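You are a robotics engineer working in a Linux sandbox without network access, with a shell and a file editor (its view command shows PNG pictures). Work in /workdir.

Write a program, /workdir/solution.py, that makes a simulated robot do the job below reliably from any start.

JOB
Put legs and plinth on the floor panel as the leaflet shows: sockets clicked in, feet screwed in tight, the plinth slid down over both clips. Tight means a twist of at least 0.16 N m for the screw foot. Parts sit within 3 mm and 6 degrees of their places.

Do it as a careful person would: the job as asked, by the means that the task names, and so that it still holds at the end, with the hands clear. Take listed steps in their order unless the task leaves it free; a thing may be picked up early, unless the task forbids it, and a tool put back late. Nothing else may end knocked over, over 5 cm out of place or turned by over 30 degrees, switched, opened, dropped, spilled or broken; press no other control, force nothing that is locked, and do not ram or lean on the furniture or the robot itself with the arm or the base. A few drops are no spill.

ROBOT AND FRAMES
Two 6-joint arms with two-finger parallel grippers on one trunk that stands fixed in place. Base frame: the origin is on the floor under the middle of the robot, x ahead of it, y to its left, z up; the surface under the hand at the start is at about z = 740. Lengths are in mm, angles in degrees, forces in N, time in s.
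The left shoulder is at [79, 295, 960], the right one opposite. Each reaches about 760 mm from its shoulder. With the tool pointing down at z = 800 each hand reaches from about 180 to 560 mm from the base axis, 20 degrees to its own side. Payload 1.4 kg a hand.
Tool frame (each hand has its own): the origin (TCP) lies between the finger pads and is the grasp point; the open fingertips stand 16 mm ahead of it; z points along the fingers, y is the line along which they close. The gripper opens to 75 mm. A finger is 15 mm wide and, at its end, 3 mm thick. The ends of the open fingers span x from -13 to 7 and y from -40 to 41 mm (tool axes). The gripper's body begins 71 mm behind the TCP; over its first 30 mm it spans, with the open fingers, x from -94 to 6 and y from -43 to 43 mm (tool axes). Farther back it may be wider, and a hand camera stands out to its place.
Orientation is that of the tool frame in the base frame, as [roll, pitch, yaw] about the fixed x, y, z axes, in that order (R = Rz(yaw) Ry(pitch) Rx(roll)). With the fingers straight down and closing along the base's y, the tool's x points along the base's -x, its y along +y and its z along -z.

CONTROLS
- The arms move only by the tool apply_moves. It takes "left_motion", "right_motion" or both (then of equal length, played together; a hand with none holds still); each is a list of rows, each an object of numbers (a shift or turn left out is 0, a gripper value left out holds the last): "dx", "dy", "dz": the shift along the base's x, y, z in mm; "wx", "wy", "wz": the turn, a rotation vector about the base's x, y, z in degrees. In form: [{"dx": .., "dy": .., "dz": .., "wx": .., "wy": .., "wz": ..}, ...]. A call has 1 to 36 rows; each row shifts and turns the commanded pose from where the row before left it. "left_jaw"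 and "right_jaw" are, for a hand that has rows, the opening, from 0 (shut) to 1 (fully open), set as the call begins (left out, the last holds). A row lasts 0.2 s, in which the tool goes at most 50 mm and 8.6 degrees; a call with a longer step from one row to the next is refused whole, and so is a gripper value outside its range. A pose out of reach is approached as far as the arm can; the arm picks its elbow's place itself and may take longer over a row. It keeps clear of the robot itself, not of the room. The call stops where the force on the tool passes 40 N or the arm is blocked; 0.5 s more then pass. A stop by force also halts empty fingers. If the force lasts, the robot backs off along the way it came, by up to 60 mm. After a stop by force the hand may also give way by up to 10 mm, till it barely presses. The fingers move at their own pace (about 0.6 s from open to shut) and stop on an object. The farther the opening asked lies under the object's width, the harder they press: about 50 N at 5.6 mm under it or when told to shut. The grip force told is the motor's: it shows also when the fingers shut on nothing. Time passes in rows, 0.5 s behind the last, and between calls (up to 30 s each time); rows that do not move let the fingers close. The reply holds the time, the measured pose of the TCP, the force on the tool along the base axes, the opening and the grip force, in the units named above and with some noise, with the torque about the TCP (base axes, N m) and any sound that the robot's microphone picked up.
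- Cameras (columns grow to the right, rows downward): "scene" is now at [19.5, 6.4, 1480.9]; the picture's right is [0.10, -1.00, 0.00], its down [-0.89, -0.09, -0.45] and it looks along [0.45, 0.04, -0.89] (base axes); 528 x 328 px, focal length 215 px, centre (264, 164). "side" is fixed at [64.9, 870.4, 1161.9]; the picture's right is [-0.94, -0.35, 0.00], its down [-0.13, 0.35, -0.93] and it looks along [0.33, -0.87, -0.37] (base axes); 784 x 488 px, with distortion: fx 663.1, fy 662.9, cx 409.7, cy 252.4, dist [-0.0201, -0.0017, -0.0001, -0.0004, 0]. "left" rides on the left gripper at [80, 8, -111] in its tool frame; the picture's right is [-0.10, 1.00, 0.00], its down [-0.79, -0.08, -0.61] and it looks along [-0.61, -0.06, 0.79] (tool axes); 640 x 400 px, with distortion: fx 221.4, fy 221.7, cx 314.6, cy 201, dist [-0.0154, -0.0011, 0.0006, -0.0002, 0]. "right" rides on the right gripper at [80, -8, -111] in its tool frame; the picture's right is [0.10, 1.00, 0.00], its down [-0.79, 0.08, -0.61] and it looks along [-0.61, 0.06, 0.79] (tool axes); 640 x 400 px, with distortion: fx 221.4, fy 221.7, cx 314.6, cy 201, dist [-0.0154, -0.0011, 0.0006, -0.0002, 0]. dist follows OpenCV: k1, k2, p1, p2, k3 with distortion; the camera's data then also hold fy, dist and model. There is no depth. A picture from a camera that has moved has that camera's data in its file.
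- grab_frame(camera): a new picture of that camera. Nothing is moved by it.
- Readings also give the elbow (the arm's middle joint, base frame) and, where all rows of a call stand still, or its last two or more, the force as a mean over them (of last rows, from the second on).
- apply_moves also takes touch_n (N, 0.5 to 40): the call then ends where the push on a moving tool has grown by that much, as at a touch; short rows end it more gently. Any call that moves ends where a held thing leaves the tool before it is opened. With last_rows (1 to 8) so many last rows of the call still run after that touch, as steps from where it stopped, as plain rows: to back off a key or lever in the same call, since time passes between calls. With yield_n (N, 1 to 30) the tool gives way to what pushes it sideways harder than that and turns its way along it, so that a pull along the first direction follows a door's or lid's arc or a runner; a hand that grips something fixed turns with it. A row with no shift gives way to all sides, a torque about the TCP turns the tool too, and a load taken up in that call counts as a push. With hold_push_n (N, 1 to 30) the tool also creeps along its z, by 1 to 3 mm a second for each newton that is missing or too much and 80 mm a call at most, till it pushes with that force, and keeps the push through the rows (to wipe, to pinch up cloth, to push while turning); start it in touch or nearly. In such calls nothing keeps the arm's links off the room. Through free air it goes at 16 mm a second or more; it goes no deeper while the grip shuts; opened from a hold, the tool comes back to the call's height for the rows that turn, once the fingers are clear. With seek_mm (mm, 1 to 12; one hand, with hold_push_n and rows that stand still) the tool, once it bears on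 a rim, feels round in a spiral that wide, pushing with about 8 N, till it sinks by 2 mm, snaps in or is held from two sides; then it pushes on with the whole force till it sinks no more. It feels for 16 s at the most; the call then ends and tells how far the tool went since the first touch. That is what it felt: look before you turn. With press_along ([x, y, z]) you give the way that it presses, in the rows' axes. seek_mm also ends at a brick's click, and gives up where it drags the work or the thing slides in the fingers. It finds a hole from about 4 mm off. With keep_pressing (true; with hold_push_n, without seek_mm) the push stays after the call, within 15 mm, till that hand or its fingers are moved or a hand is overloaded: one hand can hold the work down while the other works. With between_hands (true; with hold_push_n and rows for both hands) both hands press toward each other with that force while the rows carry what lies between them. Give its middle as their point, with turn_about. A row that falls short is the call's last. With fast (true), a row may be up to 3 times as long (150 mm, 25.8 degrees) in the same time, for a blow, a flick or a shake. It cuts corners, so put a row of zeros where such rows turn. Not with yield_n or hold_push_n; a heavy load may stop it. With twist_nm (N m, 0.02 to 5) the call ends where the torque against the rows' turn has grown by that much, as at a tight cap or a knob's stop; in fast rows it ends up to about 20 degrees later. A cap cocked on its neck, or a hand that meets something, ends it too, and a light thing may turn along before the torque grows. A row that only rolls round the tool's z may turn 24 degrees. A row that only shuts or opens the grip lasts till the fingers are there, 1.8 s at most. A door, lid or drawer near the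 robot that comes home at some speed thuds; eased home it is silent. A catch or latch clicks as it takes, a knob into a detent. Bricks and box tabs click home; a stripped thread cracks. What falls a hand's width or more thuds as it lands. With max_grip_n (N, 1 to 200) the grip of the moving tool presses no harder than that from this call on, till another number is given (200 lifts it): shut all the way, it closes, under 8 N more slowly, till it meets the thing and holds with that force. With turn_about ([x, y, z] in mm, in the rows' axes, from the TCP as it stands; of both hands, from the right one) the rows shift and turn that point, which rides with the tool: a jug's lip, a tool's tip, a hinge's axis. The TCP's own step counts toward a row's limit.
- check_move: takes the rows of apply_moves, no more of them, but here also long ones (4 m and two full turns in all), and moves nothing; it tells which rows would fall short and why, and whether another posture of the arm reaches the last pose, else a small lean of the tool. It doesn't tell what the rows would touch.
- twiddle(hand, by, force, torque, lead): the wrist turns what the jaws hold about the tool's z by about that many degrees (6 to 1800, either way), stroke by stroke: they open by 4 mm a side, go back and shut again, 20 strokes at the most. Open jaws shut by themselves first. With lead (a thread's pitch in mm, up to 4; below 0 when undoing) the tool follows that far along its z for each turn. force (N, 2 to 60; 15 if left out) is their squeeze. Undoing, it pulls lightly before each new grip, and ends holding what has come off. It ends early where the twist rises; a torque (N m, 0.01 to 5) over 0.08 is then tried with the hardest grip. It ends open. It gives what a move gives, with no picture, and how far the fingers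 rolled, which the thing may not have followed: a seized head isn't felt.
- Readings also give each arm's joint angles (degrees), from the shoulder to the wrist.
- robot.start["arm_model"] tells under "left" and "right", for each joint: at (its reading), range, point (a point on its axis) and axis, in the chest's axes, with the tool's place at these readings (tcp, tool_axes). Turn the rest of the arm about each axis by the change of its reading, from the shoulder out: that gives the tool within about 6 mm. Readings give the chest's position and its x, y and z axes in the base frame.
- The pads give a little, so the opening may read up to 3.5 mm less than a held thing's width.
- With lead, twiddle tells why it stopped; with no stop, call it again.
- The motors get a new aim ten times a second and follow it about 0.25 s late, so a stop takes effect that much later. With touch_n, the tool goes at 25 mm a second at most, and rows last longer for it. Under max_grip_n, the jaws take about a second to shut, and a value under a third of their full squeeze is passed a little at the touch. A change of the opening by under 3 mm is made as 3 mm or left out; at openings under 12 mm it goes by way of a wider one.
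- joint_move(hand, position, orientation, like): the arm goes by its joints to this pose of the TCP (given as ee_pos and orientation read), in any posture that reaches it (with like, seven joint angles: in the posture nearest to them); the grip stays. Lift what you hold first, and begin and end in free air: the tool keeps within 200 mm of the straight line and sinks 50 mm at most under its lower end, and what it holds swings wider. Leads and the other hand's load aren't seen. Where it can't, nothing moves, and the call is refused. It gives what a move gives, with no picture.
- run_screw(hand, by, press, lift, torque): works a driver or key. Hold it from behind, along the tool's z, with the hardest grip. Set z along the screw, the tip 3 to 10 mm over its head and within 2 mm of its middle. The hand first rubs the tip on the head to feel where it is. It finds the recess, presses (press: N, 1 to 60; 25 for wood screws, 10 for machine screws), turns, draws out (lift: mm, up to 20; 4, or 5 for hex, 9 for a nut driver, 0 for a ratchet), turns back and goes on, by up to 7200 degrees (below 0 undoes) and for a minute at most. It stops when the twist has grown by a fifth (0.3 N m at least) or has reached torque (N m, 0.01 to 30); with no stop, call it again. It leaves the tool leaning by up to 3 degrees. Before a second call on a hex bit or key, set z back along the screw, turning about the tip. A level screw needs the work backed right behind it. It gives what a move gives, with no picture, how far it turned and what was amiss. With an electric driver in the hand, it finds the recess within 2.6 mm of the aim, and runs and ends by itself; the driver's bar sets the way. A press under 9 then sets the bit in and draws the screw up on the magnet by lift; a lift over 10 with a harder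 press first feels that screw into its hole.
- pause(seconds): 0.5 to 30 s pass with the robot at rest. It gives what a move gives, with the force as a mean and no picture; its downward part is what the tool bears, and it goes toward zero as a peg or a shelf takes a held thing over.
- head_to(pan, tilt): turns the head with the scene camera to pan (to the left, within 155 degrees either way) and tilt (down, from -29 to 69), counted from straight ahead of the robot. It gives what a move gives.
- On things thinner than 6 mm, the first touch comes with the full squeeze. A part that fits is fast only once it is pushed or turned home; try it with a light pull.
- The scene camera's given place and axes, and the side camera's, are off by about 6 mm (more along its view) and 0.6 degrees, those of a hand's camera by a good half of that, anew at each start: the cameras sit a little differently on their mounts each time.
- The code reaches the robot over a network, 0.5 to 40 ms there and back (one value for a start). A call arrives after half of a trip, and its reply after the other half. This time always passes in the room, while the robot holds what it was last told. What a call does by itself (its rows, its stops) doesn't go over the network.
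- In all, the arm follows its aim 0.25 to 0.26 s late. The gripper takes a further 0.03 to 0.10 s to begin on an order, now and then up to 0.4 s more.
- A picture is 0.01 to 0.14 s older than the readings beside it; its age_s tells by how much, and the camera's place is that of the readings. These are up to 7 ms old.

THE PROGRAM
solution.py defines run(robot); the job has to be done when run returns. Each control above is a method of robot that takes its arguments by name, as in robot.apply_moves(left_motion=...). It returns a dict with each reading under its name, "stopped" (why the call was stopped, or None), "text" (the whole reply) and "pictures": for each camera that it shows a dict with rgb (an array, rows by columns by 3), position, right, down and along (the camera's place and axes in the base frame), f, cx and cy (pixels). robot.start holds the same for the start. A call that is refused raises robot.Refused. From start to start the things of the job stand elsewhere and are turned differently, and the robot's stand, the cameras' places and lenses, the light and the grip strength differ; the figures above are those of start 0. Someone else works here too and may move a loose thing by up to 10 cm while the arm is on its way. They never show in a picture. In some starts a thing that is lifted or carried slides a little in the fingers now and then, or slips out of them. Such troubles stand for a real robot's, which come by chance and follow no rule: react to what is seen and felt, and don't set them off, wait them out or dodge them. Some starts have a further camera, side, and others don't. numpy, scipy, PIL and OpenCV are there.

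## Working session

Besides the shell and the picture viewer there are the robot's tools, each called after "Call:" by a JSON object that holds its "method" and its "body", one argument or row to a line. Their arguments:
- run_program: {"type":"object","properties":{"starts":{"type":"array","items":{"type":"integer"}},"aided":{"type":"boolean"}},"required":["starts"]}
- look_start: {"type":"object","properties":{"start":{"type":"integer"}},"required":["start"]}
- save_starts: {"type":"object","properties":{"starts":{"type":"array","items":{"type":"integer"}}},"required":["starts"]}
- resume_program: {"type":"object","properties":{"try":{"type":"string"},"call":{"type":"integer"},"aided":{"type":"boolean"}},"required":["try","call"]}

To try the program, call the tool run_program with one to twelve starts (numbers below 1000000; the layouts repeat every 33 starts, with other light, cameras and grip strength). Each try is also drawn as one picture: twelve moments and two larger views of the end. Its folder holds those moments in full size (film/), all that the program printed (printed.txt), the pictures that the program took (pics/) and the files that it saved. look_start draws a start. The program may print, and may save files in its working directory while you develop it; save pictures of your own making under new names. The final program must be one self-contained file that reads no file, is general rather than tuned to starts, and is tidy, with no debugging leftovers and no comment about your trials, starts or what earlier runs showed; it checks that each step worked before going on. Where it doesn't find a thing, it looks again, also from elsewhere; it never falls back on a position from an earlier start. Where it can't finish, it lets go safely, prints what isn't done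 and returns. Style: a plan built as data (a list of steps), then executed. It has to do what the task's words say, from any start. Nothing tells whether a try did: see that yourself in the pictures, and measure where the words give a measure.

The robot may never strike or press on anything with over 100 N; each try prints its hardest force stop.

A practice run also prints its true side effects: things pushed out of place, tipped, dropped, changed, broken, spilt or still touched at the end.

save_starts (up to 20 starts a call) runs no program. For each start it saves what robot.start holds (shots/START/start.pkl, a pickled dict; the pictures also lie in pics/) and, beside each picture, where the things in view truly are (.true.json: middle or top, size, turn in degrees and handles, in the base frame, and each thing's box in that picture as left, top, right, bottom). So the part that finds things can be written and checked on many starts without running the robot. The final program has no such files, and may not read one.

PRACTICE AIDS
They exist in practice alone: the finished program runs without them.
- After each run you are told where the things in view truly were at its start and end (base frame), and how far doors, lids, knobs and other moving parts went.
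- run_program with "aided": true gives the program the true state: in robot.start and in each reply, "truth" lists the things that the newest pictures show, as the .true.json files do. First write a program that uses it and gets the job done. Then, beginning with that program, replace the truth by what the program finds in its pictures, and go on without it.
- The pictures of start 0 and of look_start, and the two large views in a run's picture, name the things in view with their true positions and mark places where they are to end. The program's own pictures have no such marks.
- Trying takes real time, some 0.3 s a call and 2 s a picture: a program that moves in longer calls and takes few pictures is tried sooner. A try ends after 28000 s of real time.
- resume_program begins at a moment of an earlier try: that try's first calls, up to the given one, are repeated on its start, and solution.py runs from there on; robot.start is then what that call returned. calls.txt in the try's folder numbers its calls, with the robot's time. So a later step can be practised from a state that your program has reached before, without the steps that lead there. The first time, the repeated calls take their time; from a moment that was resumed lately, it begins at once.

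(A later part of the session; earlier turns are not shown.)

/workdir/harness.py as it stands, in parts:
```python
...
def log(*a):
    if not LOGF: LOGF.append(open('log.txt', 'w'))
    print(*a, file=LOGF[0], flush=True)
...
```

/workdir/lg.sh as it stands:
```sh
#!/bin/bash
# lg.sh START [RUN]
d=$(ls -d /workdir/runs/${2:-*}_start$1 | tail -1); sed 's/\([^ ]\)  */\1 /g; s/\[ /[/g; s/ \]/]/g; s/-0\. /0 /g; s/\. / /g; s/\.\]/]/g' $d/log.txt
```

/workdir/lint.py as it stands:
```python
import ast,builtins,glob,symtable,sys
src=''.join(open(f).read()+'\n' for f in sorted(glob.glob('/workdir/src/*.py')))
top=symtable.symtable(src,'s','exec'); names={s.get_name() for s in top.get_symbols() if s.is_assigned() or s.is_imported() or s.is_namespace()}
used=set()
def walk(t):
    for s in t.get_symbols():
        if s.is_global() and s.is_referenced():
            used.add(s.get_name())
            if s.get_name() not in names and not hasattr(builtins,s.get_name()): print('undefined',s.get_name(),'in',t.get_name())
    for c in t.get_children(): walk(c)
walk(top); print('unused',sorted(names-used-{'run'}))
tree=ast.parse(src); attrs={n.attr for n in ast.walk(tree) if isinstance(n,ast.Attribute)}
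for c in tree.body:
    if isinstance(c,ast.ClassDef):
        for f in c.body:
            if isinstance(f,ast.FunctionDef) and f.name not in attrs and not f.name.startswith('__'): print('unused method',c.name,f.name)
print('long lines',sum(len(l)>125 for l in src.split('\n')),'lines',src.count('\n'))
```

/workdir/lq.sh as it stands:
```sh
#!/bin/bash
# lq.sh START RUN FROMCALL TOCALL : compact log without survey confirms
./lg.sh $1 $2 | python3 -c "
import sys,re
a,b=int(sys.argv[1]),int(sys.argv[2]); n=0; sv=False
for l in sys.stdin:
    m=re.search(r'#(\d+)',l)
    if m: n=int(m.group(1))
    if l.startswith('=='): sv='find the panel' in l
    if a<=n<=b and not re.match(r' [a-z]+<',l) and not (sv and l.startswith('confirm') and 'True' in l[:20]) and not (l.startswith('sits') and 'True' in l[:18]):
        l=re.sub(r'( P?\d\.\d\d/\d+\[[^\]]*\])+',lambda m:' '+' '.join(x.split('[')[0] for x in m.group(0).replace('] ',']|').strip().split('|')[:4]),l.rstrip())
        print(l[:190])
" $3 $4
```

```bash
cd /workdir; for s in 53 3 4 12 14 16 18; do echo "## $s"; ./lg.sh $s 050 | grep -E "click_in|!!|SETBACK|CRASH|REFUSED|^END" | cut -c1-130 | tr '\n' ';' | sed 's/None //g; s/  */ /g'; echo; done
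```

```text
## 53
 !! #89 snap; click_in #92 True (7s); !! #140 snap; click_in #143 True (9s); !! #171 snap; click_in #174 True (9s); !! #221 snap; click_in #224 True (9s);END #784 t=1577.7 real=2373;
## 3
 !! #82 snap; click_in #85 True (7s); !! #171 snap; click_in #174 True (7s); !! #199 snap; click_in #202 True (8s); !! #248 snap; click_in #251 True (9s);SETBACK the floor panel isn't where it was;END #894 t=1807.8 real=2744;
## 4
 !! #129 snap; click_in #132 True (8s); !! #178 snap; click_in #181 True (8s); !! #209 snap; click_in #212 True (8s); !! #226 stopped in row 6 (left hand): the held thing left the tool; the commanded pose is now the measured one None;SETBACK the left arm was stopped: stopped in row 6 (left hand): the held thing left the tool; the commanded pose is now the measur; !! #309 snap; click_in #312 True (11s); !! #403 stopped in row 8 (left hand): the held thing left the tool; the commanded pose is now the measured one None;SETBACK the left arm was stopped: stopped in row 8 (left hand): the held thing left the tool; the commanded pose is now the measur; !! #479 stopped in row 6 (left hand): the held thing left the tool; the commanded pose is now the measured one None;SETBACK the left arm was stopped: stopped in row 6 (left hand): the held thing left the tool; the commanded pose is now the measur;SETBACK no way was found to bring a tube to its place;SETBACK the floor panel isn't where it was;END #1053 t=2293.1 real=3057;
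## 12
 !! #91 left hand out of reach, approached as far as the arm can: row 1 (row 1: the arm would meet the robot's body; short by 7.; click_in #94 False (9s);SETBACK socket 3 didn't click in; !! #150 snap; click_in #153 True (7s); !! #178 snap; click_in #181 True (8s); !! #207 snap; click_in #210 True (10s); !! #257 snap; click_in #260 True (10s);SETBACK tube 4 doesn't sit as it should;END #826 t=1684.9 real=2545;
## 14
 !! #87 snap; click_in #90 True (8s); !! #137 snap; click_in #140 True (9s); !! #167 snap; click_in #170 True (8s); click_in #208 False (14s);SETBACK socket 1 didn't click in; !! #291 snap; click_in #294 True (10s);SETBACK the clip wasn't gripped as meant;END #902 t=1853.2 real=2636;
## 16
 !! #126 snap; click_in #129 True (7s); !! #154 snap; click_in #157 True (7s); !! #187 snap; click_in #190 True (8s); !! #236 snap; click_in #239 True (11s);SETBACK the clip wasn't gripped as meant;END #762 t=1527.4 real=2114;
## 18
 !! #106 snap; click_in #109 True (9s); !! #137 snap; click_in #140 True (8s); !! #167 snap; click_in #170 True (10s); !! #217 snap; click_in #220 True (10s);SETBACK the floor panel isn't where it was;SETBACK tube 4 doesn't sit as it should;SETBACK the clip wasn't gripped as meant;END #904 t=1818.4 real=2870;
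```

```bash
cd /workdir; cat > sb.sh <<'E'
#!/bin/bash
# sb.sh START RUN [N] [PATTERN]: the N lines before each setback
./lg.sh $1 $2 | grep -v "^ *[a-z]*<" | grep -B${3:-8} "SETBACK.*${4}" | cut -c1-${W:-210}
E
chmod +x sb.sh; for s in 3 4 18; do echo "## $s"; ./sb.sh $s 050 7 "floor panel"; ./lg.sh $s 050 | grep -A40 "SETBACK the floor" | grep -m1 "^survey"; done
```

```text
## 3
 stir #368 7 e[-7.8 -0.9 -0.1 -0.9 1.6 -0] F[-1.1 0.6 4.7] (8s)
 stir #369 7 e[-2.7 0.2 0.1 -0.3 0.5 0.1] F[-0.7 0.1 4.4] (8s)
 stir #370 7 e[0.6 -1.7 -1.2 -0.8 -0.2 -0.1] F[0.8 0.2 1.7] (8s)
 stir #371 7 e[0.4 -1.6 -0.2 -0.4 0 0.2] F[-0.9 -0.8 2.7] (9s)
 stir #372 9 e[1.2 -1.2 -0.4 -0.2 -0.4 0.1] F[-0.9 -0.5 2.1] (10s)
 stir #373 9 e[1.7 -0.6 -3.6 -0.2 -0.1 0] F[0.4 -1 -1.3] (9s)
 stir #374 9 e[1.9 -2.9 0 0.4 -0.3 -3.6] F[3 -1.7 2.6] (8s)
SETBACK the floor panel isn't where it was
survey #427 panel <[430.9 75.2 758] y-81 t0> missing []
## 4
 plan_move #599 Move(20.9 right w42 at goal [2 -10 19] <[319.1 2.1 758] y59 t0> rest)
 plan_move #599 Move(18.6 right w58 at goal [31 -31 85] <[478.2 109.6 784] y-91 t0> last)
 choose_part #599 clip<[552.3 -332.4 748.3] y122 t1> Move(18.6 right w58 at goal [31 -31 85] <[478.2 109.6 784] y-91 t0> last)
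 confirm #602 True clip<[556.1 -334.8 747.4] y124 t1> 0.55/160[4 -2 -1 -1 -1 2] 0.54/154[0 0 0 1 -1 0] 0.53/136[1 -1 -1 0 -1 -1] 0.51/136[1 -1 -1 0 -1 1] TRUE d[-7 3 -1] y-58 t0
 take #606 o56.7 e[0.5 0.1 -0.3 -0.3 -0.2 0.1] tool [-21 -37 -54]
 lift_off #608 0.13/168[-1 1 -2 3 4 1] 0.50/154[1 -1 0 -1 -1 0] 0.49/150[0 0 0 -1 0 1] 0.51/131[0 0 0 -1 0 0] TRUE d[-7 2 -1] y-58 t0
 plan_move #608 Move(8.9 right w58 at goal [32 -34 87] <[478.2 109.6 784] y-91 t0> last)
SETBACK the floor panel isn't where it was
survey #663 panel <[395.4 6.6 758] y-91 t0> missing []
## 18
 sight #285 0.33/133[12 -4 0 -3 -11 0] 0.55/150[0 0 0 0 0 0] 0.54/156[0 0 0 0 0 1] P0.71/649[0 0 1 0 0 0] e[1.2 1.4 40.9 -0.3 -0.1 0] F[-0.1 -0.4 -0.6]
 sight #287 0.40/139[-1 0 -1 0 0 0] 0.39/134[3 0 2 0 -2 -1] 0.34/129[12 -4 0 -4 -10 1] P0.73/635[0 0 1 0 0 0] e[-0.3 0.6 31.2 -0.3 -0.1 -0.1] F[0 0.3 0.1]
 stir #291 6 e[-1.3 1.7 -0.4 0.7 0.5 -0.1] F[0.1 -1.8 5.1] (9s)
 stir #292 7 e[0.5 2.2 0.3 0.6 0.3 -0.1] F[0.2 -1.4 3.7] (9s)
 stir #293 7 e[-2.1 -1 0.1 0.2 0.8 -0.3] F[1.1 0.3 3.9] (9s)
 stir #294 8 e[1.9 -0.7 -6.4 0.1 0.2 -0] F[1.3 -0.5 -0.6] (9s)
 stir #295 7 e[-4 -5 -1.1 0.1 0.7 -7.8] F[0.2 0.9 1] (9s)
SETBACK the floor panel isn't where it was
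survey #347 panel <[428.9 48.6 758] y-85 t0> missing []
```

```bash
cd /workdir; for s in 14 16 18; do echo "## $s"; ./sb.sh $s 050 5 "gripped"; done; echo; for s in 12 18; do echo "## $s"; ./sb.sh $s 050 12 "sit as"; done
```

```text
## 14
put_in( clip 2 ) #511
 plan_move #511 None
 plan_move #511 Move(24.5 right w42 at goal [5 -14 40] <[290.7 54.5 758] y90 t0> rest)
 choose_part #511 clip<[570.7 -173.4 739.4] y104 t0> Move(24.5 right w42 at goal [5 -14 40] <[290.7 54.5 758] y90 t0> rest)
 confirm #514 True clip<[571.4 -173.3 738.9] y104 t1> 0.73/167[1 0 0 0 -1 0] 0.73/167[0 0 0 0 0 0] 0.57/155[0 0 0 0 0 -2] 0.59/155[0 0 0 0 0 3] TRUE d[8 4 -1] y-76 t0
SETBACK the clip wasn't gripped as meant
## 16
 plan_move #344 Move(15.1 right w42 at goal [14 -28 52] <[464.1 105.9 784] y-87 t0> last)
 plan_move #344 Move(15.1 right w42 at goal [7 -35 22] <[464.1 105.9 784] y-87 t0> last)
 plan_move #344 Move(15.1 right w42 at goal [14 -28 52] <[464.1 105.9 784] y-87 t0> last)
 choose_part #344 clip<[496 -292.3 748.6] y159 t1> Move(15.1 right w42 at goal [14 -28 52] <[464.1 105.9 784] y-87 t0> last)
 confirm #347 True clip<[496.5 -294.4 749.1] y159 t0> 0.72/155[0 -2 0 -1 0 0] 0.71/155[0 0 0 0 0 8] 0.62/145[0 0 0 0 0 0] 0.62/145[0 0 0 0 0 -1] TRUE d[-5 -5 0] y-22 t0
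SETBACK the clip wasn't gripped as meant
## 18
put_in( clip 2 ) #458
 plan_move #458 Move(15.1 right w42 at goal [-1 -30 -6] <[515.1 -53.9 784] y-86 t0> last)
 plan_move #458 Move(15.1 right w42 at goal [-1 -30 -6] <[515.1 -53.9 784] y-86 t0> last)
 choose_part #458 clip<[568 -197.2 746] y-57 t13> Move(15.1 right w42 at goal [-1 -30 -6] <[515.1 -53.9 784] y-86 t0> last)
 confirm #460 True clip<[569.1 -194.9 745.7] y-57 t12> 0.77/142[1 2 0 0 -1 0] 0.77/142[0 0 0 0 0 0] 0.54/160[0 0 0 -1 0 -4] 0.56/160[0 0 0 0 0 1] TRUE d[3 4 -2] y123 t12
SETBACK the clip wasn't gripped as meant

## 12
 plan_move #403 Move(8.5 left w33 at goal [-44 -60 -63] <[282.9 -106.4 764] y32 t0> last)
 confirm #405 True tube<[363.5 131.8 780.2] y-0 t94> 0.31/119[-2 0 1 -1 -8 -3] 0.41/113[0 0 -1 1 7 0] 0.45/127[0 0 0 1 12 1] 0.44/124[0 0 -1 0 -4 0] TRUE d[0 0 2] y1 t90
 take #411 o31.4 e[0.8 -0.4 0.3 0.2 0.1 -0.1] tool [17 21 -89]
 lift_off #413 0.29/132[0 3 15 9 -1 1] 0.25/121[0 4 1 0 0 0] 0.54/103[1 0 2 2 0 -1] 0.52/114[0 0 1 1 0 0] TRUE d[0 0 -2] y-1 t90
 plan_move #413 Move(3.5 left w33 at goal [-44 -58 -64] <[282.9 -106.4 764] y32 t0> last)
 sight #415 0.28/113[-1 2 -2 1 1 0] 0.43/106[-1 3 0 2 1 1] 0.41/113[0 0 0 0 1 0] P0.59/262[1 -1 3 0 0 0] e[1.7 0.4 38.8 1.3 0.3 1.3] F[0.6 -0.5 0.5]
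 sight #417 0.32/124[0 0 1 -1 0 0] 0.38/102[3 -7 0 -5 -2 0] 0.34/100[3 -1 2 0 -2 -1] P0.57/287[1 1 3 1 0 0] e[-0.9 -1.7 30.1 0.5 0.1 0.1] F[0 -0.7 0.6]
 stir #421 6 e[-1.3 4.3 -10.9 1.7 1.1 0.2] F[2.3 -5.6 -3.3] (13s)
 sight #422 0.29/66[-1 2 0 1 0 0] 0.32/92[-1 4 0 3 1 0] P0.51/376[-1 1 2 0 0 0] P0.51/376[-1 1 2 0 0 0] e[-0.4 1.5 3.1 1.3 1.2 0.4] F[2.3 -5.6 -3.3]
 work_down #423 True e[0.4 0.4 0.3 0.1 0.6 -0] F[-0.1 1.7 4.2] (9s)
 sits #428 False tube 4 0.32/119[0 0 0 0 0 0] 0.52/146[0 1 0 0 0 1] 0.62/73[0 0 0 0 0 0] 0.62/73[0 0 0 0 0 0] TRUE d[4 0 0] y32 t1
 confirm #428 True tube<[283.6 -104.6 767.1] y36 t2> 0.57/94[-2 -2 1 -2 -1 4] 0.61/73[-2 1 1 -1 -1 1] TRUE d[3 2 2] y32 t1
SETBACK tube 4 doesn't sit as it should
## 18
 confirm #390 True tube<[300.4 65.6 778.5] y-117 t93> 0.38/114[0 0 1 -9 4 0] 0.49/116[0 0 -1 -2 1 0] 0.51/129[0 -1 1 -4 3 1] 0.61/128[0 0 1 -17 10 1] TRUE d[2 3 1] y-117 t90
 take #395 o31.1 e[-0.8 0.5 -1.2 0.6 0 0.3] tool [13 21 -24] (6s)
 lift_off #397 0.35/154[-2 2 9 1 6 -1] 0.20/123[-2 3 -3 -2 -3 -1] 0.52/119[-1 -1 1 1 1 1] 0.52/116[0 0 0 0 0 0] TRUE d[2 2 -0] y-117 t90
 plan_move #397 Move(3.9 right w33 at goal [31 -66 43] <[336.2 -63.1 764] y-26 t0> last)
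 sight #399 0.60/119[0 -1 0 -1 0 0] 0.61/116[0 1 0 1 0 0] P0.42/536[3 2 3 0 0 0] P0.43/545[3 5 4 0 0 -1] e[-0.5 -6.7 33.1 0.3 0.8 0.6] F[0 0.6 0.7]
 sight #401 0.38/103[3 3 -5 3 -3 0] 0.39/102[2 1 0 2 -2 0] 0.51/118[10 13 -4 11 -9 0] P0.60/546[-1 -2 5 0 0 1] e[0.2 3.9 26.4 0.4 -0.3 -0.3] F[-0.6 -0.5 0.6]
 stir #405 6 e[-3.2 -4.3 -6.3 -1 1.3 -0.1] F[1.5 1 1.5] (10s)
 sight #406 0.55/58[2 2 -2 3 -2 0] 0.65/60[7 9 -5 8 -7 0] P0.54/589[-3 -4 3 0 0 0] P0.54/589[-3 -4 3 0 0 0] e[-0.9 -1.4 9.6 -0.8 1.4 -0.1] F[1.5 1 1.5]
 stir #409 5 e[2.8 1.4 2.3 0.3 -0.5 0.2] F[2.3 2 0.2] (13s)
 work_down #409 True e[2.8 1.4 1.3 0.3 -0.5 0.2] F[2.3 2 0.2] (23s)
 sits #414 False tube 4 0.44/120[0 -1 0 0 0 0] 0.62/152[0 0 0 0 0 0] 0.79/98[0 0 0 1 -1 2] 0.79/98[0 0 0 1 -1 1] TRUE d[5 4 3] y-86 t1
 confirm #414 True tube<[336.3 -63.2 768.7] y-21 t3> 0.81/98[-1 2 -2 1 -1 5] 0.77/97[-1 2 4 1 -1 1] 0.80/98[-1 2 -1 1 -2 12] TRUE d[5 4 4] y-86 t1
SETBACK tube 4 doesn't sit as it should
```

```bash
cd /workdir; tr_() { sed 's/  */ /g' runs/050_start$1/trace.txt | awk -v a=$2 -v b=$3 '$1>=a && $1<=b' | cut -c1-170; }; echo 14; tr_ 14 515 522; echo 16; tr_ 16 348 355; echo 18; tr_ 18 461 468; for s in 14 16 18; do ./lg.sh $s 050 | grep -A70 "SETBACK the clip wasn" | grep -E "choose_part|take #" | head -2 | cut -c1-200;  done; ./lq.sh 3 050 340 375 | cut -c1-150
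```

```text
14
515 1028.5 r 6 [563.9, -181.4, 794.9] F [-1.0, -0.1, -0.2] T [0.0, 0.03, 0.01] o 62.0 
516 1030.6 r 8 [564.7, -180.3, 761.2] F [-0.1, -0.3, 0.6] T [-0.01, 0.02, 0.03] o 62.0 
517 1031.3 r 1 [562.1, -179.4, 755.0] F [2.0, -0.7, 1.3] T [0.04, 0.03, 0.03] o 62.0 
518 1032.4 r 1 {'max_grip_n': 200, 'right_jaw': 0.0} [562.5, -179.8, 755.1] F [0.6, -0.2, 0.1] T [0.0, 0.01, 0.02] o 0.0 
519 1033.5 r 1 {'right_jaw': 0.83} [563.1, -180.0, 755.7] F [-1.2, -0.7, 0.2] T [0.02, 0.03, -0.01] o 61.8 
520 1035.7 r 8 [556.4, -185.2, 813.7] F [-1.1, -0.7, -0.9] T [-0.02, -0.04, -0.02] o 61.8 
521 1040.8 r 20 {'right_jaw': 1.0} [268.1, -428.6, 961.1] F [0.7, -0.6, 0.0] T [0.01, 0.0, 0.0] o 74.8 
522 1045.6 l 21 {'left_jaw': 1.0} [391.1, 235.1, 972.8] F [-1.6, 0.9, 0.1] T [0.02, 0.0, 0.0] o 75.0 
16
348 627.9 r 6 [499.9, -280.2, 806.4] F [-0.7, 0.3, 1.1] T [-0.02, 0.01, 0.0] o 61.9 
349 630.0 r 8 [500.2, -280.4, 773.0] F [0.7, -0.4, -0.5] T [0.03, 0.0, -0.02] o 61.9 
350 630.8 r 1 [499.5, -281.2, 769.1] F [0.2, 0.4, 0.2] T [-0.02, 0.05, 0.02] o 61.9 
351 631.9 r 1 {'max_grip_n': 200, 'right_jaw': 0.0} [501.7, -281.8, 769.2] F [0.5, 0.9, -0.2] T [0.02, -0.04, 0.02] o 0.0 
352 633.0 r 1 {'right_jaw': 0.83} [501.6, -281.9, 769.1] F [0.3, 0.1, 0.3] T [0.01, 0.0, 0.0] o 61.9 
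353 635.1 r 8 [490.5, -269.3, 825.7] F [-0.5, 0.1, 0.2] T [0.0, -0.01, -0.01] o 61.9 
354 639.5 r 16 {'right_jaw': 1.0} [277.6, -432.1, 958.4] F [1.4, -0.1, 0.1] T [-0.02, 0.0, 0.0] o 74.9 
355 644.1 l 20 {'left_jaw': 1.0} [350.6, 256.3, 953.3] F [0.7, 0.3, 0.5] T [0.0, 0.03, 0.04] o 74.9 
18
461 880.8 r 6 [568.7, -201.1, 802.4] F [0.3, -0.7, 0.1] T [0.02, -0.01, 0.0] o 61.9 
462 883.0 r 8 [568.3, -200.6, 768.8] F [0.2, -0.2, 0.2] T [-0.03, 0.0, -0.01] o 61.9 
463 883.7 r 1 [566.6, -202.5, 761.8] F [1.5, -1.3, 0.7] T [0.04, 0.01, -0.02] o 61.9 
464 884.5 r 1 [565.7, -201.6, 761.8] F [0.2, 0.0, -0.3] T [0.0, 0.0, 0.0] o 61.9 
465 885.2 r 1 [565.7, -201.5, 763.2] F [-0.5, -0.5, -0.2] T [0.01, -0.03, 0.0] o 61.9 
466 886.3 r 1 {'max_grip_n': 200, 'right_jaw': 0.0} [565.3, -199.3, 764.6] F [-1.0, 0.1, 0.4] T [0.02, 0.01, 0.02] o 0.0 
467 887.5 r 1 {'right_jaw': 0.83} [565.7, -200.6, 763.8] F [-0.3, 0.2, 0.1] T [0.0, -0.02, 0.0] o 62.5 
468 889.6 r 8 [557.3, -205.7, 823.0] F [0.8, -0.2, -0.6] T [0.03, 0.02, 0.0] o 62.5 
 choose_part #559 clip<[580.5 -224.5 739.6] y108 t1> Move(18.1 right w58 at goal [8 8 -90] <[446.6 -52.1 784] y-90 t0> last)
 take #566 o56.5 e[0 -1 -0.7 -0.5 0.2 0.3] tool [-9 7 109]
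 choose_part #392 clip<[486.9 -227.7 748.2] y-90 t0> Move(15.1 right w42 at goal [7 -35 22] <[464.4 106.1 784] y-87 t0> last)
 take #400 o40.2 e[1.1 0.2 0.1 -0.2 -0.4 -0] tool [5 -36 20]
 choose_part #507 clip<[630.7 -247.4 738.4] y-44 t6> Move(19.2 right w42 at goal [-7 -29 -25] <[513.3 -53 784] y-86 t0> last)
 take #514 o41.0 e[1 -0.6 0.4 0.1 -0.2 -0.1] tool [4 -30 15]
 stir #341 6 e[-4.7 2.5 0 0.8 0.9 -0.2] F[0.2 -0.4 5.7] (8s)
 stir #342 7 e[-2.8 1.9 -0.1 0.6 0.8 -0.4] F[-0.3 -0.7 5] (9s)
 stir #343 7 e[-5.9 3 0.1 0.8 1 -0.1] F[-0.5 -0.9 4.1] (9s)
 stir #344 8 e[-4.3 1.6 0 0.2 0.9 -0.6] F[1.2 -0.2 5] (8s)
 stir #345 7 e[-1.1 0.5 0.1 0 0.3 -0.5] F[1.2 -0.1 4.6] (7s)
 stir #346 7 e[-2.9 0.4 -0.1 -0.1 0.7 -0.4] F[0.8 0.3 1.9] (8s)
 stir #347 7 e[-3.8 1.9 -0.1 0 0.6 -0.2] F[-1.2 0.5 3.9] (10s)
 stir #348 7 e[-0.2 -2.6 -1.4 -0.7 -0.1 -0.4] F[-0.5 0.1 2.2] (10s)
 stir #349 7 e[0 -1.5 0.2 -0.4 -0.1 -0.4] F[-1.5 -0.9 1.7] (10s)
 stir #350 9 e[0.6 -1.3 -0.7 -0.3 -0.3 -0.5] F[-0.4 -0.8 2.7] (9s)
 stir #351 9 e[1.3 -1.1 -3.4 0.1 -0.3 -1.2] F[-0.2 -1.1 -0.4] (9s)
 stir #352 9 e[-3.5 -0.5 -0.6 0.8 0.5 -4.8] F[0 -0.4 4.3] (7s)
 sight #353 0.39/92 0.38/93 0.36/98 P0.73/604 e[2.6 -0.9 12 0.3 -0.3 14] F[0 -0.4 4.3]
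 sight #357 0.30/120 0.59/129 0.57/136 P0.74/632 e[1.4 -0.8 34.8 0.3 -0.1 4.8] F[-1 -1 -0.8]
 sight #359 0.39/120 0.39/118 0.34/117 P0.71/663 e[-1.4 -0.3 27.6 0.3 0.3 -1.2] F[-0.4 -0.4 -0.3]
 stir #363 6 e[-3.2 2.9 -0.1 0.7 0.7 0.3] F[0 -0.5 5.8]
 stir #364 7 e[-1.2 1.8 0.1 0.4 0.5 0.4] F[-0.3 -0.6 4.7]
 stir #365 7 e[-5.2 1.6 -0.2 0.1 1.1 0.1] F[1.4 -0.5 4.6] (6s)
 stir #366 8 e[-3.7 1 0.1 -0.2 1 0.2] F[0.9 0.6 6.9] (7s)
 stir #367 7 e[-1.5 0 0.1 -0.4 0.6 0.1] F[1 -0.2 2.9] (7s)
 stir #368 7 e[-7.8 -0.9 -0.1 -0.9 1.6 -0] F[-1.1 0.6 4.7] (8s)
 stir #369 7 e[-2.7 0.2 0.1 -0.3 0.5 0.1] F[-0.7 0.1 4.4] (8s)
 stir #370 7 e[0.6 -1.7 -1.2 -0.8 -0.2 -0.1] F[0.8 0.2 1.7] (8s)
 stir #371 7 e[0.4 -1.6 -0.2 -0.4 0 0.2] F[-0.9 -0.8 2.7] (9s)
 stir #372 9 e[1.2 -1.2 -0.4 -0.2 -0.4 0.1] F[-0.9 -0.5 2.1] (10s)
 stir #373 9 e[1.7 -0.6 -3.6 -0.2 -0.1 0] F[0.4 -1 -1.3] (9s)
 stir #374 9 e[1.9 -2.9 0 0.4 -0.3 -3.6] F[3 -1.7 2.6] (8s)
SETBACK the floor panel isn't where it was
== find the panel and the parts #375 t=748.5 real=1073
free_hands( ) #375
```

```bash
cd /workdir; cat > stat.py <<'E'
import glob,re,sys,collections
R=collections.defaultdict(list)
for p in sys.argv[1:]:
  for d in sorted(glob.glob(f'/workdir/runs/{p}_start*')):
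    kind=None
    for l in open(d+'/log.txt'):
        m=re.match(r'== (.*?) #(\d+)',l)
        if m:
            kind=m.group(1).split()[2] if m.group(1).startswith('put in') else None
            if kind: R[kind].append([0,d.split('start')[1],m.group(2)]); on=True
        elif kind and on:
            if l.strip().startswith('stir'): R[kind][-1][0]+=1
            if l.strip().startswith(('work_down','click_in')): on=False
for k,v in R.items():
    print(k,sorted(collections.Counter(x[0] for x in v).items()),[tuple(x) for x in v if x[0]>6])
E
python3 stat.py 042 050; ./lq.sh 3 050 322 341 | cut -c1-170; ./lq.sh 3 050 375 470 | cut -c1-170
```

```text
socket [(0, 7), (1, 18), (2, 14), (3, 11), (5, 1), (6, 3), (9, 1), (10, 2), (12, 2)] [(10, '50', '66'), (9, '53', '92'), (10, '7', '161'), (12, '4', '137'), (12, '53', '97')]
tube [(0, 12), (1, 19), (2, 5), (3, 5), (4, 9), (5, 2), (6, 1), (7, 1), (8, 1), (9, 1), (10, 3), (11, 2), (13, 1), (14, 1), (20, 1), (24, 1), (25, 1), (36, 1)] [(10, '1', '338'), (25, '3', '311'), (13, '43', '336'), (10, '44', '260'), (9, '50', '405'), (20, '53', '219'), (8, '53', '273'), (11, '7', '294'), (24, '12', '265'), (11, '12', '326'), (14, '14', '380'), (10, '18', '347'), (36, '3', '304'), (7, '53', '281')]
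clip [(0, 18), (1, 3), (2, 5), (3, 3), (4, 2), (5, 4), (6, 1), (7, 3), (8, 1), (9, 1), (10, 1), (14, 1)] [(7, '1', '469'), (7, '43', '399'), (7, '12', '443'), (9, '14', '455'), (14, '18', '507'), (10, '4', '663'), (8, '53', '353')]
the [(0, 12), (1, 3)] []
foot [(0, 33), (1, 7), (2, 1), (3, 1), (5, 1), (7, 1)] [(7, '4', '962')]
 stir #322 7 e[-5.3 0.4 0 0.2 1.2 0.1] F[0.5 -0.3 4.4] (7s)
 stir #323 8 e[-3.6 0.1 0.2 -0.2 0.8 0.1] F[0.4 -0.5 4.9] (7s)
 stir #324 7 e[-1.6 0.2 0 -0.2 0.6 -0.1] F[0.3 0.1 3.7] (8s)
 stir #325 7 e[-7.1 -0.8 -0.1 -0.4 1.4 0.1] F[-1.4 0.7 6.2] (10s)
 stir #326 7 e[-8.9 1.4 0.1 -0.1 1.6 -0.3] F[-2.1 1.2 6.6] (10s)
 stir #327 7 e[-3.9 -1 -0.1 -0.2 0.2 -0.2] F[-1.8 0.8 3.6] (10s)
 stir #328 7 e[-2.9 -0.2 -0.2 0 0.3 0] F[-2.2 0.8 3.2] (9s)
 stir #329 9 e[-3.6 2.9 0 0.5 0.5 0.1] F[-2.4 0.3 4.5] (9s)
 stir #330 9 e[-3.7 1 0 0.2 0.6 0] F[-0.1 -0.6 2.4] (9s)
 stir #331 9 e[-2.4 1.5 0 0.4 0.4 0.1] F[0.6 0.4 4.9] (9s)
 sight #332 0.37/114 0.35/98 0.34/98 P0.73/644 e[-2.7 0.8 17.3 0.6 0.3 20.1] F[0.6 0.4 4.9]
 sight #336 0.38/125 0.55/135 0.58/134 P0.73/679 e[-3.4 0.9 38.2 0.4 0 19.8] F[-1.2 0.3 -0.4]
 sight #338 0.39/120 0.38/115 0.35/119 P0.69/672 e[0.6 -0.8 27.4 0.1 0.1 0.4] F[0.2 0.1 -0.4]
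 stir #341 6 e[-4.7 2.5 0 0.8 0.9 -0.2] F[0.2 -0.4 5.7] (8s)
== find the panel and the parts #375 t=748.5 real=1073
free_hands( ) #375
 plan_move #378 Move(1.2 left w33 at goal [-4 -19 -23] <[406.1 143.9 758] y148 t0> last)
 set_down( <[406.1 143.9 758] y148 t0> ) #378
  confirm #389 True tube<[403.6 145 758.1] y147 t1> 0.43/139 0.54/147 0.71/139 0.71/139 TRUE d[6 0 0] y-153 t0
survey #427 panel <[430.9 75.2 758] y-81 t0> missing []
      foot<[376.2 -173.1 748.3] y40 t0>
      foot<[463 -170.6 748.4] y-26 t1>
      clip<[551.6 -171.2 747.4] y-89 t0>
      foot<[375.5 -259.9 748.8] y78 t2>
      clip<[620.4 -243.5 747.8] y-80 t15>
      foot<[462.4 -259.1 749.3] y66 t2>
      tube<[403.3 144.5 758.1] y147 t0>
      tube<[653.4 244.3 738.5] y113 t1>
      plinth<[469.9 -349.1 748.3] y-180 t0> (97s)
== put in tube 3 #427 t=843.4 real=1201
put_in( tube 3 ) #427
 plan_move #427 Move(2.8 left w33 at goal [-3 -10 -36] <[316.3 164.1 764] y159 t0> last)
 plan_move #427 Move(7.3 left w33 at goal [-18 -37 -49] <[316.3 164.1 764] y99 t0> last)
 choose_part #427 tube<[403.3 144.5 758.1] y147 t0> Move(2.8 left w33 at goal [-3 -10 -36] <[316.3 164.1 764] y159 t0> last)
 confirm #429 True tube<[402.8 144.8 758] y148 t0> 0.41/125 0.54/131 0.68/130 0.67/127 TRUE d[6 0 0] y-153 t0
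 take #433 o31.7 e[-0.2 0 -1.5 0 0.1 -0] tool [-4 -9 -47]
 lift_off #435 0.32/136 0.34/134 0.53/137 0.53/134 TRUE d[6 0 0] y-153 t0
 plan_move #435 Move(1.2 left w33 at goal [-3 -9 -36] <[316.3 164.1 764] y159 t0> last)
 sight #437 0.35/121 0.56/135 0.56/133 P0.67/819 e[0.3 -1.5 37.7 -0.1 -0.2 -0.2] F[-0.8 0.2 0.1]
 sight #439 0.41/135 0.38/123 0.38/120 P0.67/818 e[1.3 -2.2 28.5 -0.2 -0.3 -0] F[1 0.5 -0.3]
 stir #443 6 e[0.3 0.2 -6.2 0.1 0.1 -0.1] F[0.9 -0.3 -0.2] (6s)
 sight #444 0.33/107 0.30/92 0.35/90 P0.68/774 e[1.2 -0.8 8.9 0.1 0 -0.2] F[0.9 -0.3 -0.2]
 work_down #445 True e[-0.4 0.1 -1.3 0.1 0.4 0.1] F[-0.6 -1.3 1.7]
 sits #450 True tube 3 0.42/112 0.54/123 0.81/95 0.81/95 TRUE d[6 1 2] y-142 t0
== put in tube 4 #450 t=904.4 real=1261
put_in( tube 4 ) #450
 plan_move #450 Move(6.5 left w33 at goal [-13 -39 -35] <[348.9 -43.3 764] y99 t0> last)
 choose_part #450 tube<[653.4 244.3 738.5] y113 t1> Move(6.5 left w33 at goal [-13 -39 -35] <[348.9 -43.3 764] y99 t0> last)
 confirm #452 True tube<[653.8 244.8 735] y119 t1> 0.44/160 0.50/152 0.64/162 0.59/161 TRUE d[10 2 -5] y-67 t0
 plan_move #452 Move(6.5 left w33 at goal [-13 -39 -35] <[348.9 -43.3 764] y99 t0> last)
 confirm #454 True tube<[653.8 243.9 734.8] y120 t2> 0.43/159 0.53/153 0.63/160 0.60/161 TRUE d[10 1 -5] y-67 t0
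 take #460 o31.7 e[0 -0.7 -0.7 -0.1 0 -0.1] tool [-5 -38 -15]
 lift_off #462 0.24/155 0.26/159 0.47/106 0.41/104 TRUE d[10 2 -0] y-67 t0
 plan_move #462 Move(1.4 left w33 at goal [-14 -42 -33] <[348.9 -43.3 764] y99 t0> last)
 sight #464 0.29/144 0.52/153 0.51/144 P0.62/433 e[0.5 0.1 38 -2 -3.8 -3.8] F[0.2 0.5 -0.6]
 sight #466 0.34/138 0.34/133 0.32/131 P0.61/457 e[-0.3 -2.3 26.8 -0.4 -0.4 -0.6] F[0.3 1.3 0.4]
 stir #469 6 e[-0.8 0.3 -8.2 0.6 0.4 0.4] F[1.8 -2.9 -0.2] (7s)
 sight #470 0.38/95 0.37/95 0.38/97 P0.59/463 e[1.2 0.2 6.1 0.5 0.2 0.8] F[1.8 -2.9 -0.2]
```

```bash
cd /workdir; ls; wc -l src/*.py; cat mk.sh; python3 lint.py
```

```text
C.pkl
D.pkl
__pycache__
base.py
bore.npy
cal.pkl
cal.py
cal2.py
cal3.py
cal4.py
cam.py
ce.py
cs.py
cy.py
d1.py
d2.py
dbg.py
dev.py
dims.py
e1.py
e10.py
e11.py
e12.py
e13.py
e2.py
e3.py
e4.py
e5.py
e6.py
e7.py
e8.py
e9.py
ed.py
es.py
exlib.py
exp.py
fix1.py
fix2.py
harness.py
ih.pkl
ih.py
ihd.py
ihe.py
ihf.py
ihg.py
kin0.py
lg.sh
lg2.sh
lint.py
lq.sh
mem.py
mk.sh
mos.py
o1.txt
o_cal.py
o_r.py
ov.py
ov_jm.py
ovs.py
pe.py
pe_out.txt
pics
pl.py
pp.py
pp2.py
pq.py
pr.py
q1.py
q2.py
q3.py
recal.py
runs
sb.sh
shots
solution.py
sp.py
src
src_old
st.py
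start0
stat.py
t1.py
t10.py
t11.py
t12.py
t13.py
t14.py
t15.py
t16.py
t17.py
t18.py
t19.py
t2.py
t20.py
t21.py
t22.py
t3.py
t4.py
t5.py
t6.py
t7.py
t8.py
t9.py
tr.py
v
    13 src/00_head.py
   150 src/10_geometry.py
   121 src/20_parts.py
   143 src/25_kinematics.py
   158 src/30_vision.py
   133 src/40_arm.py
   130 src/45_room.py
   129 src/50_calibration.py
   264 src/55_finding.py
   180 src/60_grasps.py
   313 src/65_bench.py
   182 src/70_holding.py
   149 src/72_scooping.py
    44 src/73_fetching.py
   179 src/75_fitting.py
   118 src/78_screwing.py
   116 src/80_plan.py
  2522 total
#!/bin/bash
cd /workdir; (for f in src/*.py; do cat $f; echo; echo; done; cat harness.py "$@") > solution.py; python3 -m py_compile solution.py
unused []
long lines 2 lines 2539
```

```bash
cd /workdir; cat src/75_fitting.py
```

```text
# ---------------------------------------------------------------- putting parts in

SEARCHES = {  # how far a part swings sideways (mm) and is turned (degrees) in each round of feeling for the way in
    SOCKETS: ((6, 0), (8, 0), (10, 0), (10, 3), (10, -3), (12, 0), (12, 5), (12, -5)),
    TUBES: ((6, 0), (7, 8), (7, -8), (8, 0), (7, 16), (7, -16), (7, 24), (7, -24), (7, -32), (9, -12), (9, 4), (9, 20)),
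    CLIPS: ((6, 0), (8, 0), (10, 0), (10, 0), (12, 0), (12, 0), (14, 0)),
    FEET: ((6, 0), (8, 0), (10, 0), (10, 0), (12, 0), (12, 0)),
}
SHAKES = ((2, 0), (3, 5), (4, 8), (7, 8), (12, 5))  # push (N) and swing (mm) for a part that sticks on its way down
PRESSES = (8, 14, 19, 23, 27, 31, 35, 38)
MOST_LAG = 135  # the robot takes an arm that trails its aim by much more for blocked
PANEL_WITHIN, PANEL_DRAWN_TO = 445, 405


def choose_part(bench, slot):
    """The loose part that is easiest to bring to a slot, its first move, and the ways that it may end."""
    kind = slot.kind
    parts = [part for part in bench.loose if part.kind is kind and slot.has_entered(bench.panel, part.place)]
    if not parts:
        parts, slot.turned = [part for part in bench.loose if part.kind is kind], 0
    ends = [Site(place, kind.entry + 20, pressed=kind is SOCKETS) for place in slot.poses(bench.panel)]
    if not parts:
        raise Setback(f"no {kind.name} was found")
    for direct in (True, False):
        moves = [bench.plan_move(part, ends, regrasp=False) if direct else plan_way(bench, part, ends) for part in parts]
        options = sorted((option for option in zip(parts, moves) if option[1]), key=lambda option: option[1].cost)
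        if options and (not direct or options[0][1].cost < 2 * REGRASP_COST):
            return *options[0], ends
    raise Setback(f"no way was found to bring a {kind.name} to its place")


def cross(radius, direction):
    return [np.r_[turn(UP * angle)[:, 0] * radius, 0, 0, 0] for angle in (direction, direction + 90)]


def feel_way_in(hold, slot, seat):
    """Rest the part on what takes it and stir it about till it drops in. Gives the seat as it was felt."""
    entry, slot.tried = slot.kind.entry, True
    inside = entry - {SOCKETS: 3, TUBES: 9}.get(slot.kind, 6)  # a tube also sinks a little when its flats don't match
    hold.carry_to(raised(seat, entry + 18))
    for _ in range(3):
        seat = hold.sight(slot, seat)
        hold.glide(raised(seat, entry + 7), mm=6)
        seat = hold.sight(slot, seat, 0.4)
        hold.settle(raised(seat, entry + 4))
        hold.glide(raised(seat, entry - 3), -UP * 2.5, mm=3)
        for count, (radius, yaw) in enumerate(SEARCHES[slot.kind]):
            height = hold.height_over(seat)
            if height < inside:
                break
            hold.stir(raised(seat, min(entry, height)) @ yawed(yaw), -UP * 3.5, cross(radius, 34 * count))
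        seat = hold.sight(slot, seat, 0.4)
        step = step_to(seat, hold.place)
        if step[2] < inside + 1 and slot.kind.in_line(step):
            return nudged(seat, step * (1, 1, 0, 0, 0, slot.kind is not CLIPS))
        hold.arm.relax()
        hold.glide(raised(hold.place, entry + 18 - step[2]))
    raise Setback(f"{slot.name} didn't find its way in")


def work_down(hold, seat, sideways=NO_FORCE):
    """Slide a part down to its seat, shaking it the harder the more it sticks. Tells whether it got there."""
    along, across, about = np.r_[seat[:3, 0], 0, 0, 0], np.r_[seat[:3, 1], 0, 0, 0], np.r_[0, 0, 0, UP]
    ways = {PLINTHS: (along, along), TUBES: (along, across, about)}.get(hold.part.kind, (along, across))
    level = 0
    for _ in range(25):
        (push, swing), height = SHAKES[level], hold.height_over(seat)
        lower, force = raised(seat, max(height - 14, -1)), sideways - UP * push
        if swing:
            hold.stir(lower, force, swing * np.array(ways))
        else:
            hold.glide(lower, force, mm=5)
        level += hold.height_over(seat) > height - 2
        if hold.height_over(seat) < 1 or level == len(SHAKES) or (level > 1 and hold.height_over(seat) < 2.5):
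            break
    return hold.height_over(seat) < 2.5


def true_up(hold, slot, seat, watcher=None):
    """Shift and turn a part that has play in its seat till it is seen in the middle of that."""
    for _ in range(4):
        seat = hold.sight(slot, seat, 0.4, watcher)
        step = step_to(hold.place, seat) * ((1, 1, 0, 0, 0, 0) if watcher else (0, 0, 0, 0, 0, 1))
        if np.linalg.norm(step) < 1.5:
            break
        step = np.clip(step, -5, 5)
        hold.play([hold.arm.aim + hold.joints_at(nudged(hold.place, step)) - hold.joints_at(hold.place)] * 2)
    return seat


def click_in(hold, slot, seat):
    """Press a socket ever harder till it snaps home. Tells whether it is in."""
    arm, start = hold.arm, hold.arm.joints
    strain = arm.build.strain(start, hold.place[:3, 3], -UP)
    arm.sounds.clear()
    for force in PRESSES:
        path = joint_path(arm, [arm.aim, start + strain * force], 12, 3)
        path = path[np.linalg.norm(arm.build.tool(path)[:, :3, 3] - arm.tool[:3, 3], axis=1) < MOST_LAG]
        if arm.sounds or not len(path):
            break
        try:
            hold.play(path)
        except Stopped:
            break
    snapped = any("snap" in sound for sound in arm.sounds)
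    arm.relax()
    seat = hold.sight(slot, seat, 0.4)
    return hold.height_over(seat) < (3.5 if snapped else 1.2)


def leave_in(hold, slot, watcher=None):
    """Let go of a part in its slot, and see that it stays as it should."""
    bench, part = hold.bench, hold.part
    hold.let_go(slot.kind.entry + 20)
    bench.loose.remove(part)
    slot.part = part
    bench.check(slot, watcher or hold.arm)


def put_in(bench, slot):
    hold, seat = fetch(bench, *choose_part(bench, slot), slot)
    if not slot.has_entered(bench.panel, hold.place):
        seat = feel_way_in(hold, slot, seat)
    hold.caught = True
    if slot.kind is SOCKETS:
        slot.fast = click_in(hold, slot, seat)
        if not slot.fast:
            raise Setback(f"{slot.name} didn't click in")
    else:
        work_down(hold, seat)
    if slot.kind is CLIPS:
        true_up(hold, slot, seat)
    leave_in(hold, slot)


def hang_plinth(bench, slot):
    """Set the plinth's face against the clips' tabs and slide it down, while the other hand's camera watches."""
    hold, seat = fetch(bench, *choose_part(bench, slot), slot)
    watcher, out, entry = bench.other(hold.arm), seat[:3, 1], slot.kind.entry
    if not slot.has_entered(bench.panel, hold.place):
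        hold.carry_to(shifted(seat, UP * (entry + 23) + out * 14))
    hold.part.place = hold.place
    bench.watch(watcher, carry(seat, box((-149, -105, 105, 149), (0,), (0, 30, 70))), -out)
    for _ in range(3):
        for gap, spread in ((14, 1), (4, 0.5)) if not slot.has_entered(bench.panel, hold.place) else ():
            seat = hold.sight(slot, seat, spread, watcher)
            hold.glide(shifted(seat, UP * entry + out * gap), mm=5)
            hold.settle(shifted(seat, UP * entry + out * gap))
        hold.glide(shifted(seat, UP * min(entry, hold.height_over(seat)) - out * 1.5), -out * 2.5, mm=3)
        if work_down(hold, shifted(seat, -out * 1.5), -out * 2):
            hold.glide(seat, -UP * 2, mm=3)
            seat = true_up(hold, slot, seat, watcher)
            hold.caught = slot.holds(seat, hold.place, leeway=1.3)
            if hold.caught:
                return leave_in(hold, slot, watcher)
        hold.stir(raised(seat, entry), NO_FORCE, [np.r_[seat[:3, 0] * 5, 0, 0, 0]] * 2)
        hold.glide(shifted(seat, UP * (entry + 23) + out * 14))
    raise Setback("the plinth didn't slide down over the clips")


def draw_panel_near(bench, slot):
    """Slide the panel toward the robot by a socket that is fast in it, so that the far legs can be pressed."""
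    part = slot.part
    goal = shifted(part.place, (PANEL_DRAWN_TO - bench.panel[0, 3], 0, 0))
    ends = [Site(goal, PICK_LIFT, pressed=True)]
    move = bench.plan_move(part, ends, regrasp=False)
    if move is None:
        raise Setback("no grasp was found by which to draw the panel nearer")
    hold = take(bench, part, come_over(bench, part, move, lambda: bench.plan_move(part, ends, regrasp=False)))
    hold.caught, start = True, hold.place
    goal = shifted(start, goal[:3, 3] - part.place[:3, 3])
    for place in [*between(start, goal, rows_needed(start, goal, 12, 5)), goal, goal]:
        aim = hold.arm.aim + hold.joints_at(nudged(hold.place, np.clip(step_to(hold.place, place), -15, 15))) - hold.arm.joints
        if hold.arm.distance_to(hold.arm.build.tool(aim)) < MOST_LAG / 1.5:
            hold.play(joint_path(hold.arm, [hold.arm.aim, aim], 5, 2))
    hold.arm.relax()
    bench.move_panel(hold.place @ inverse(start) @ bench.panel)
    hold.let_go()
    bench.surveyed = False
```

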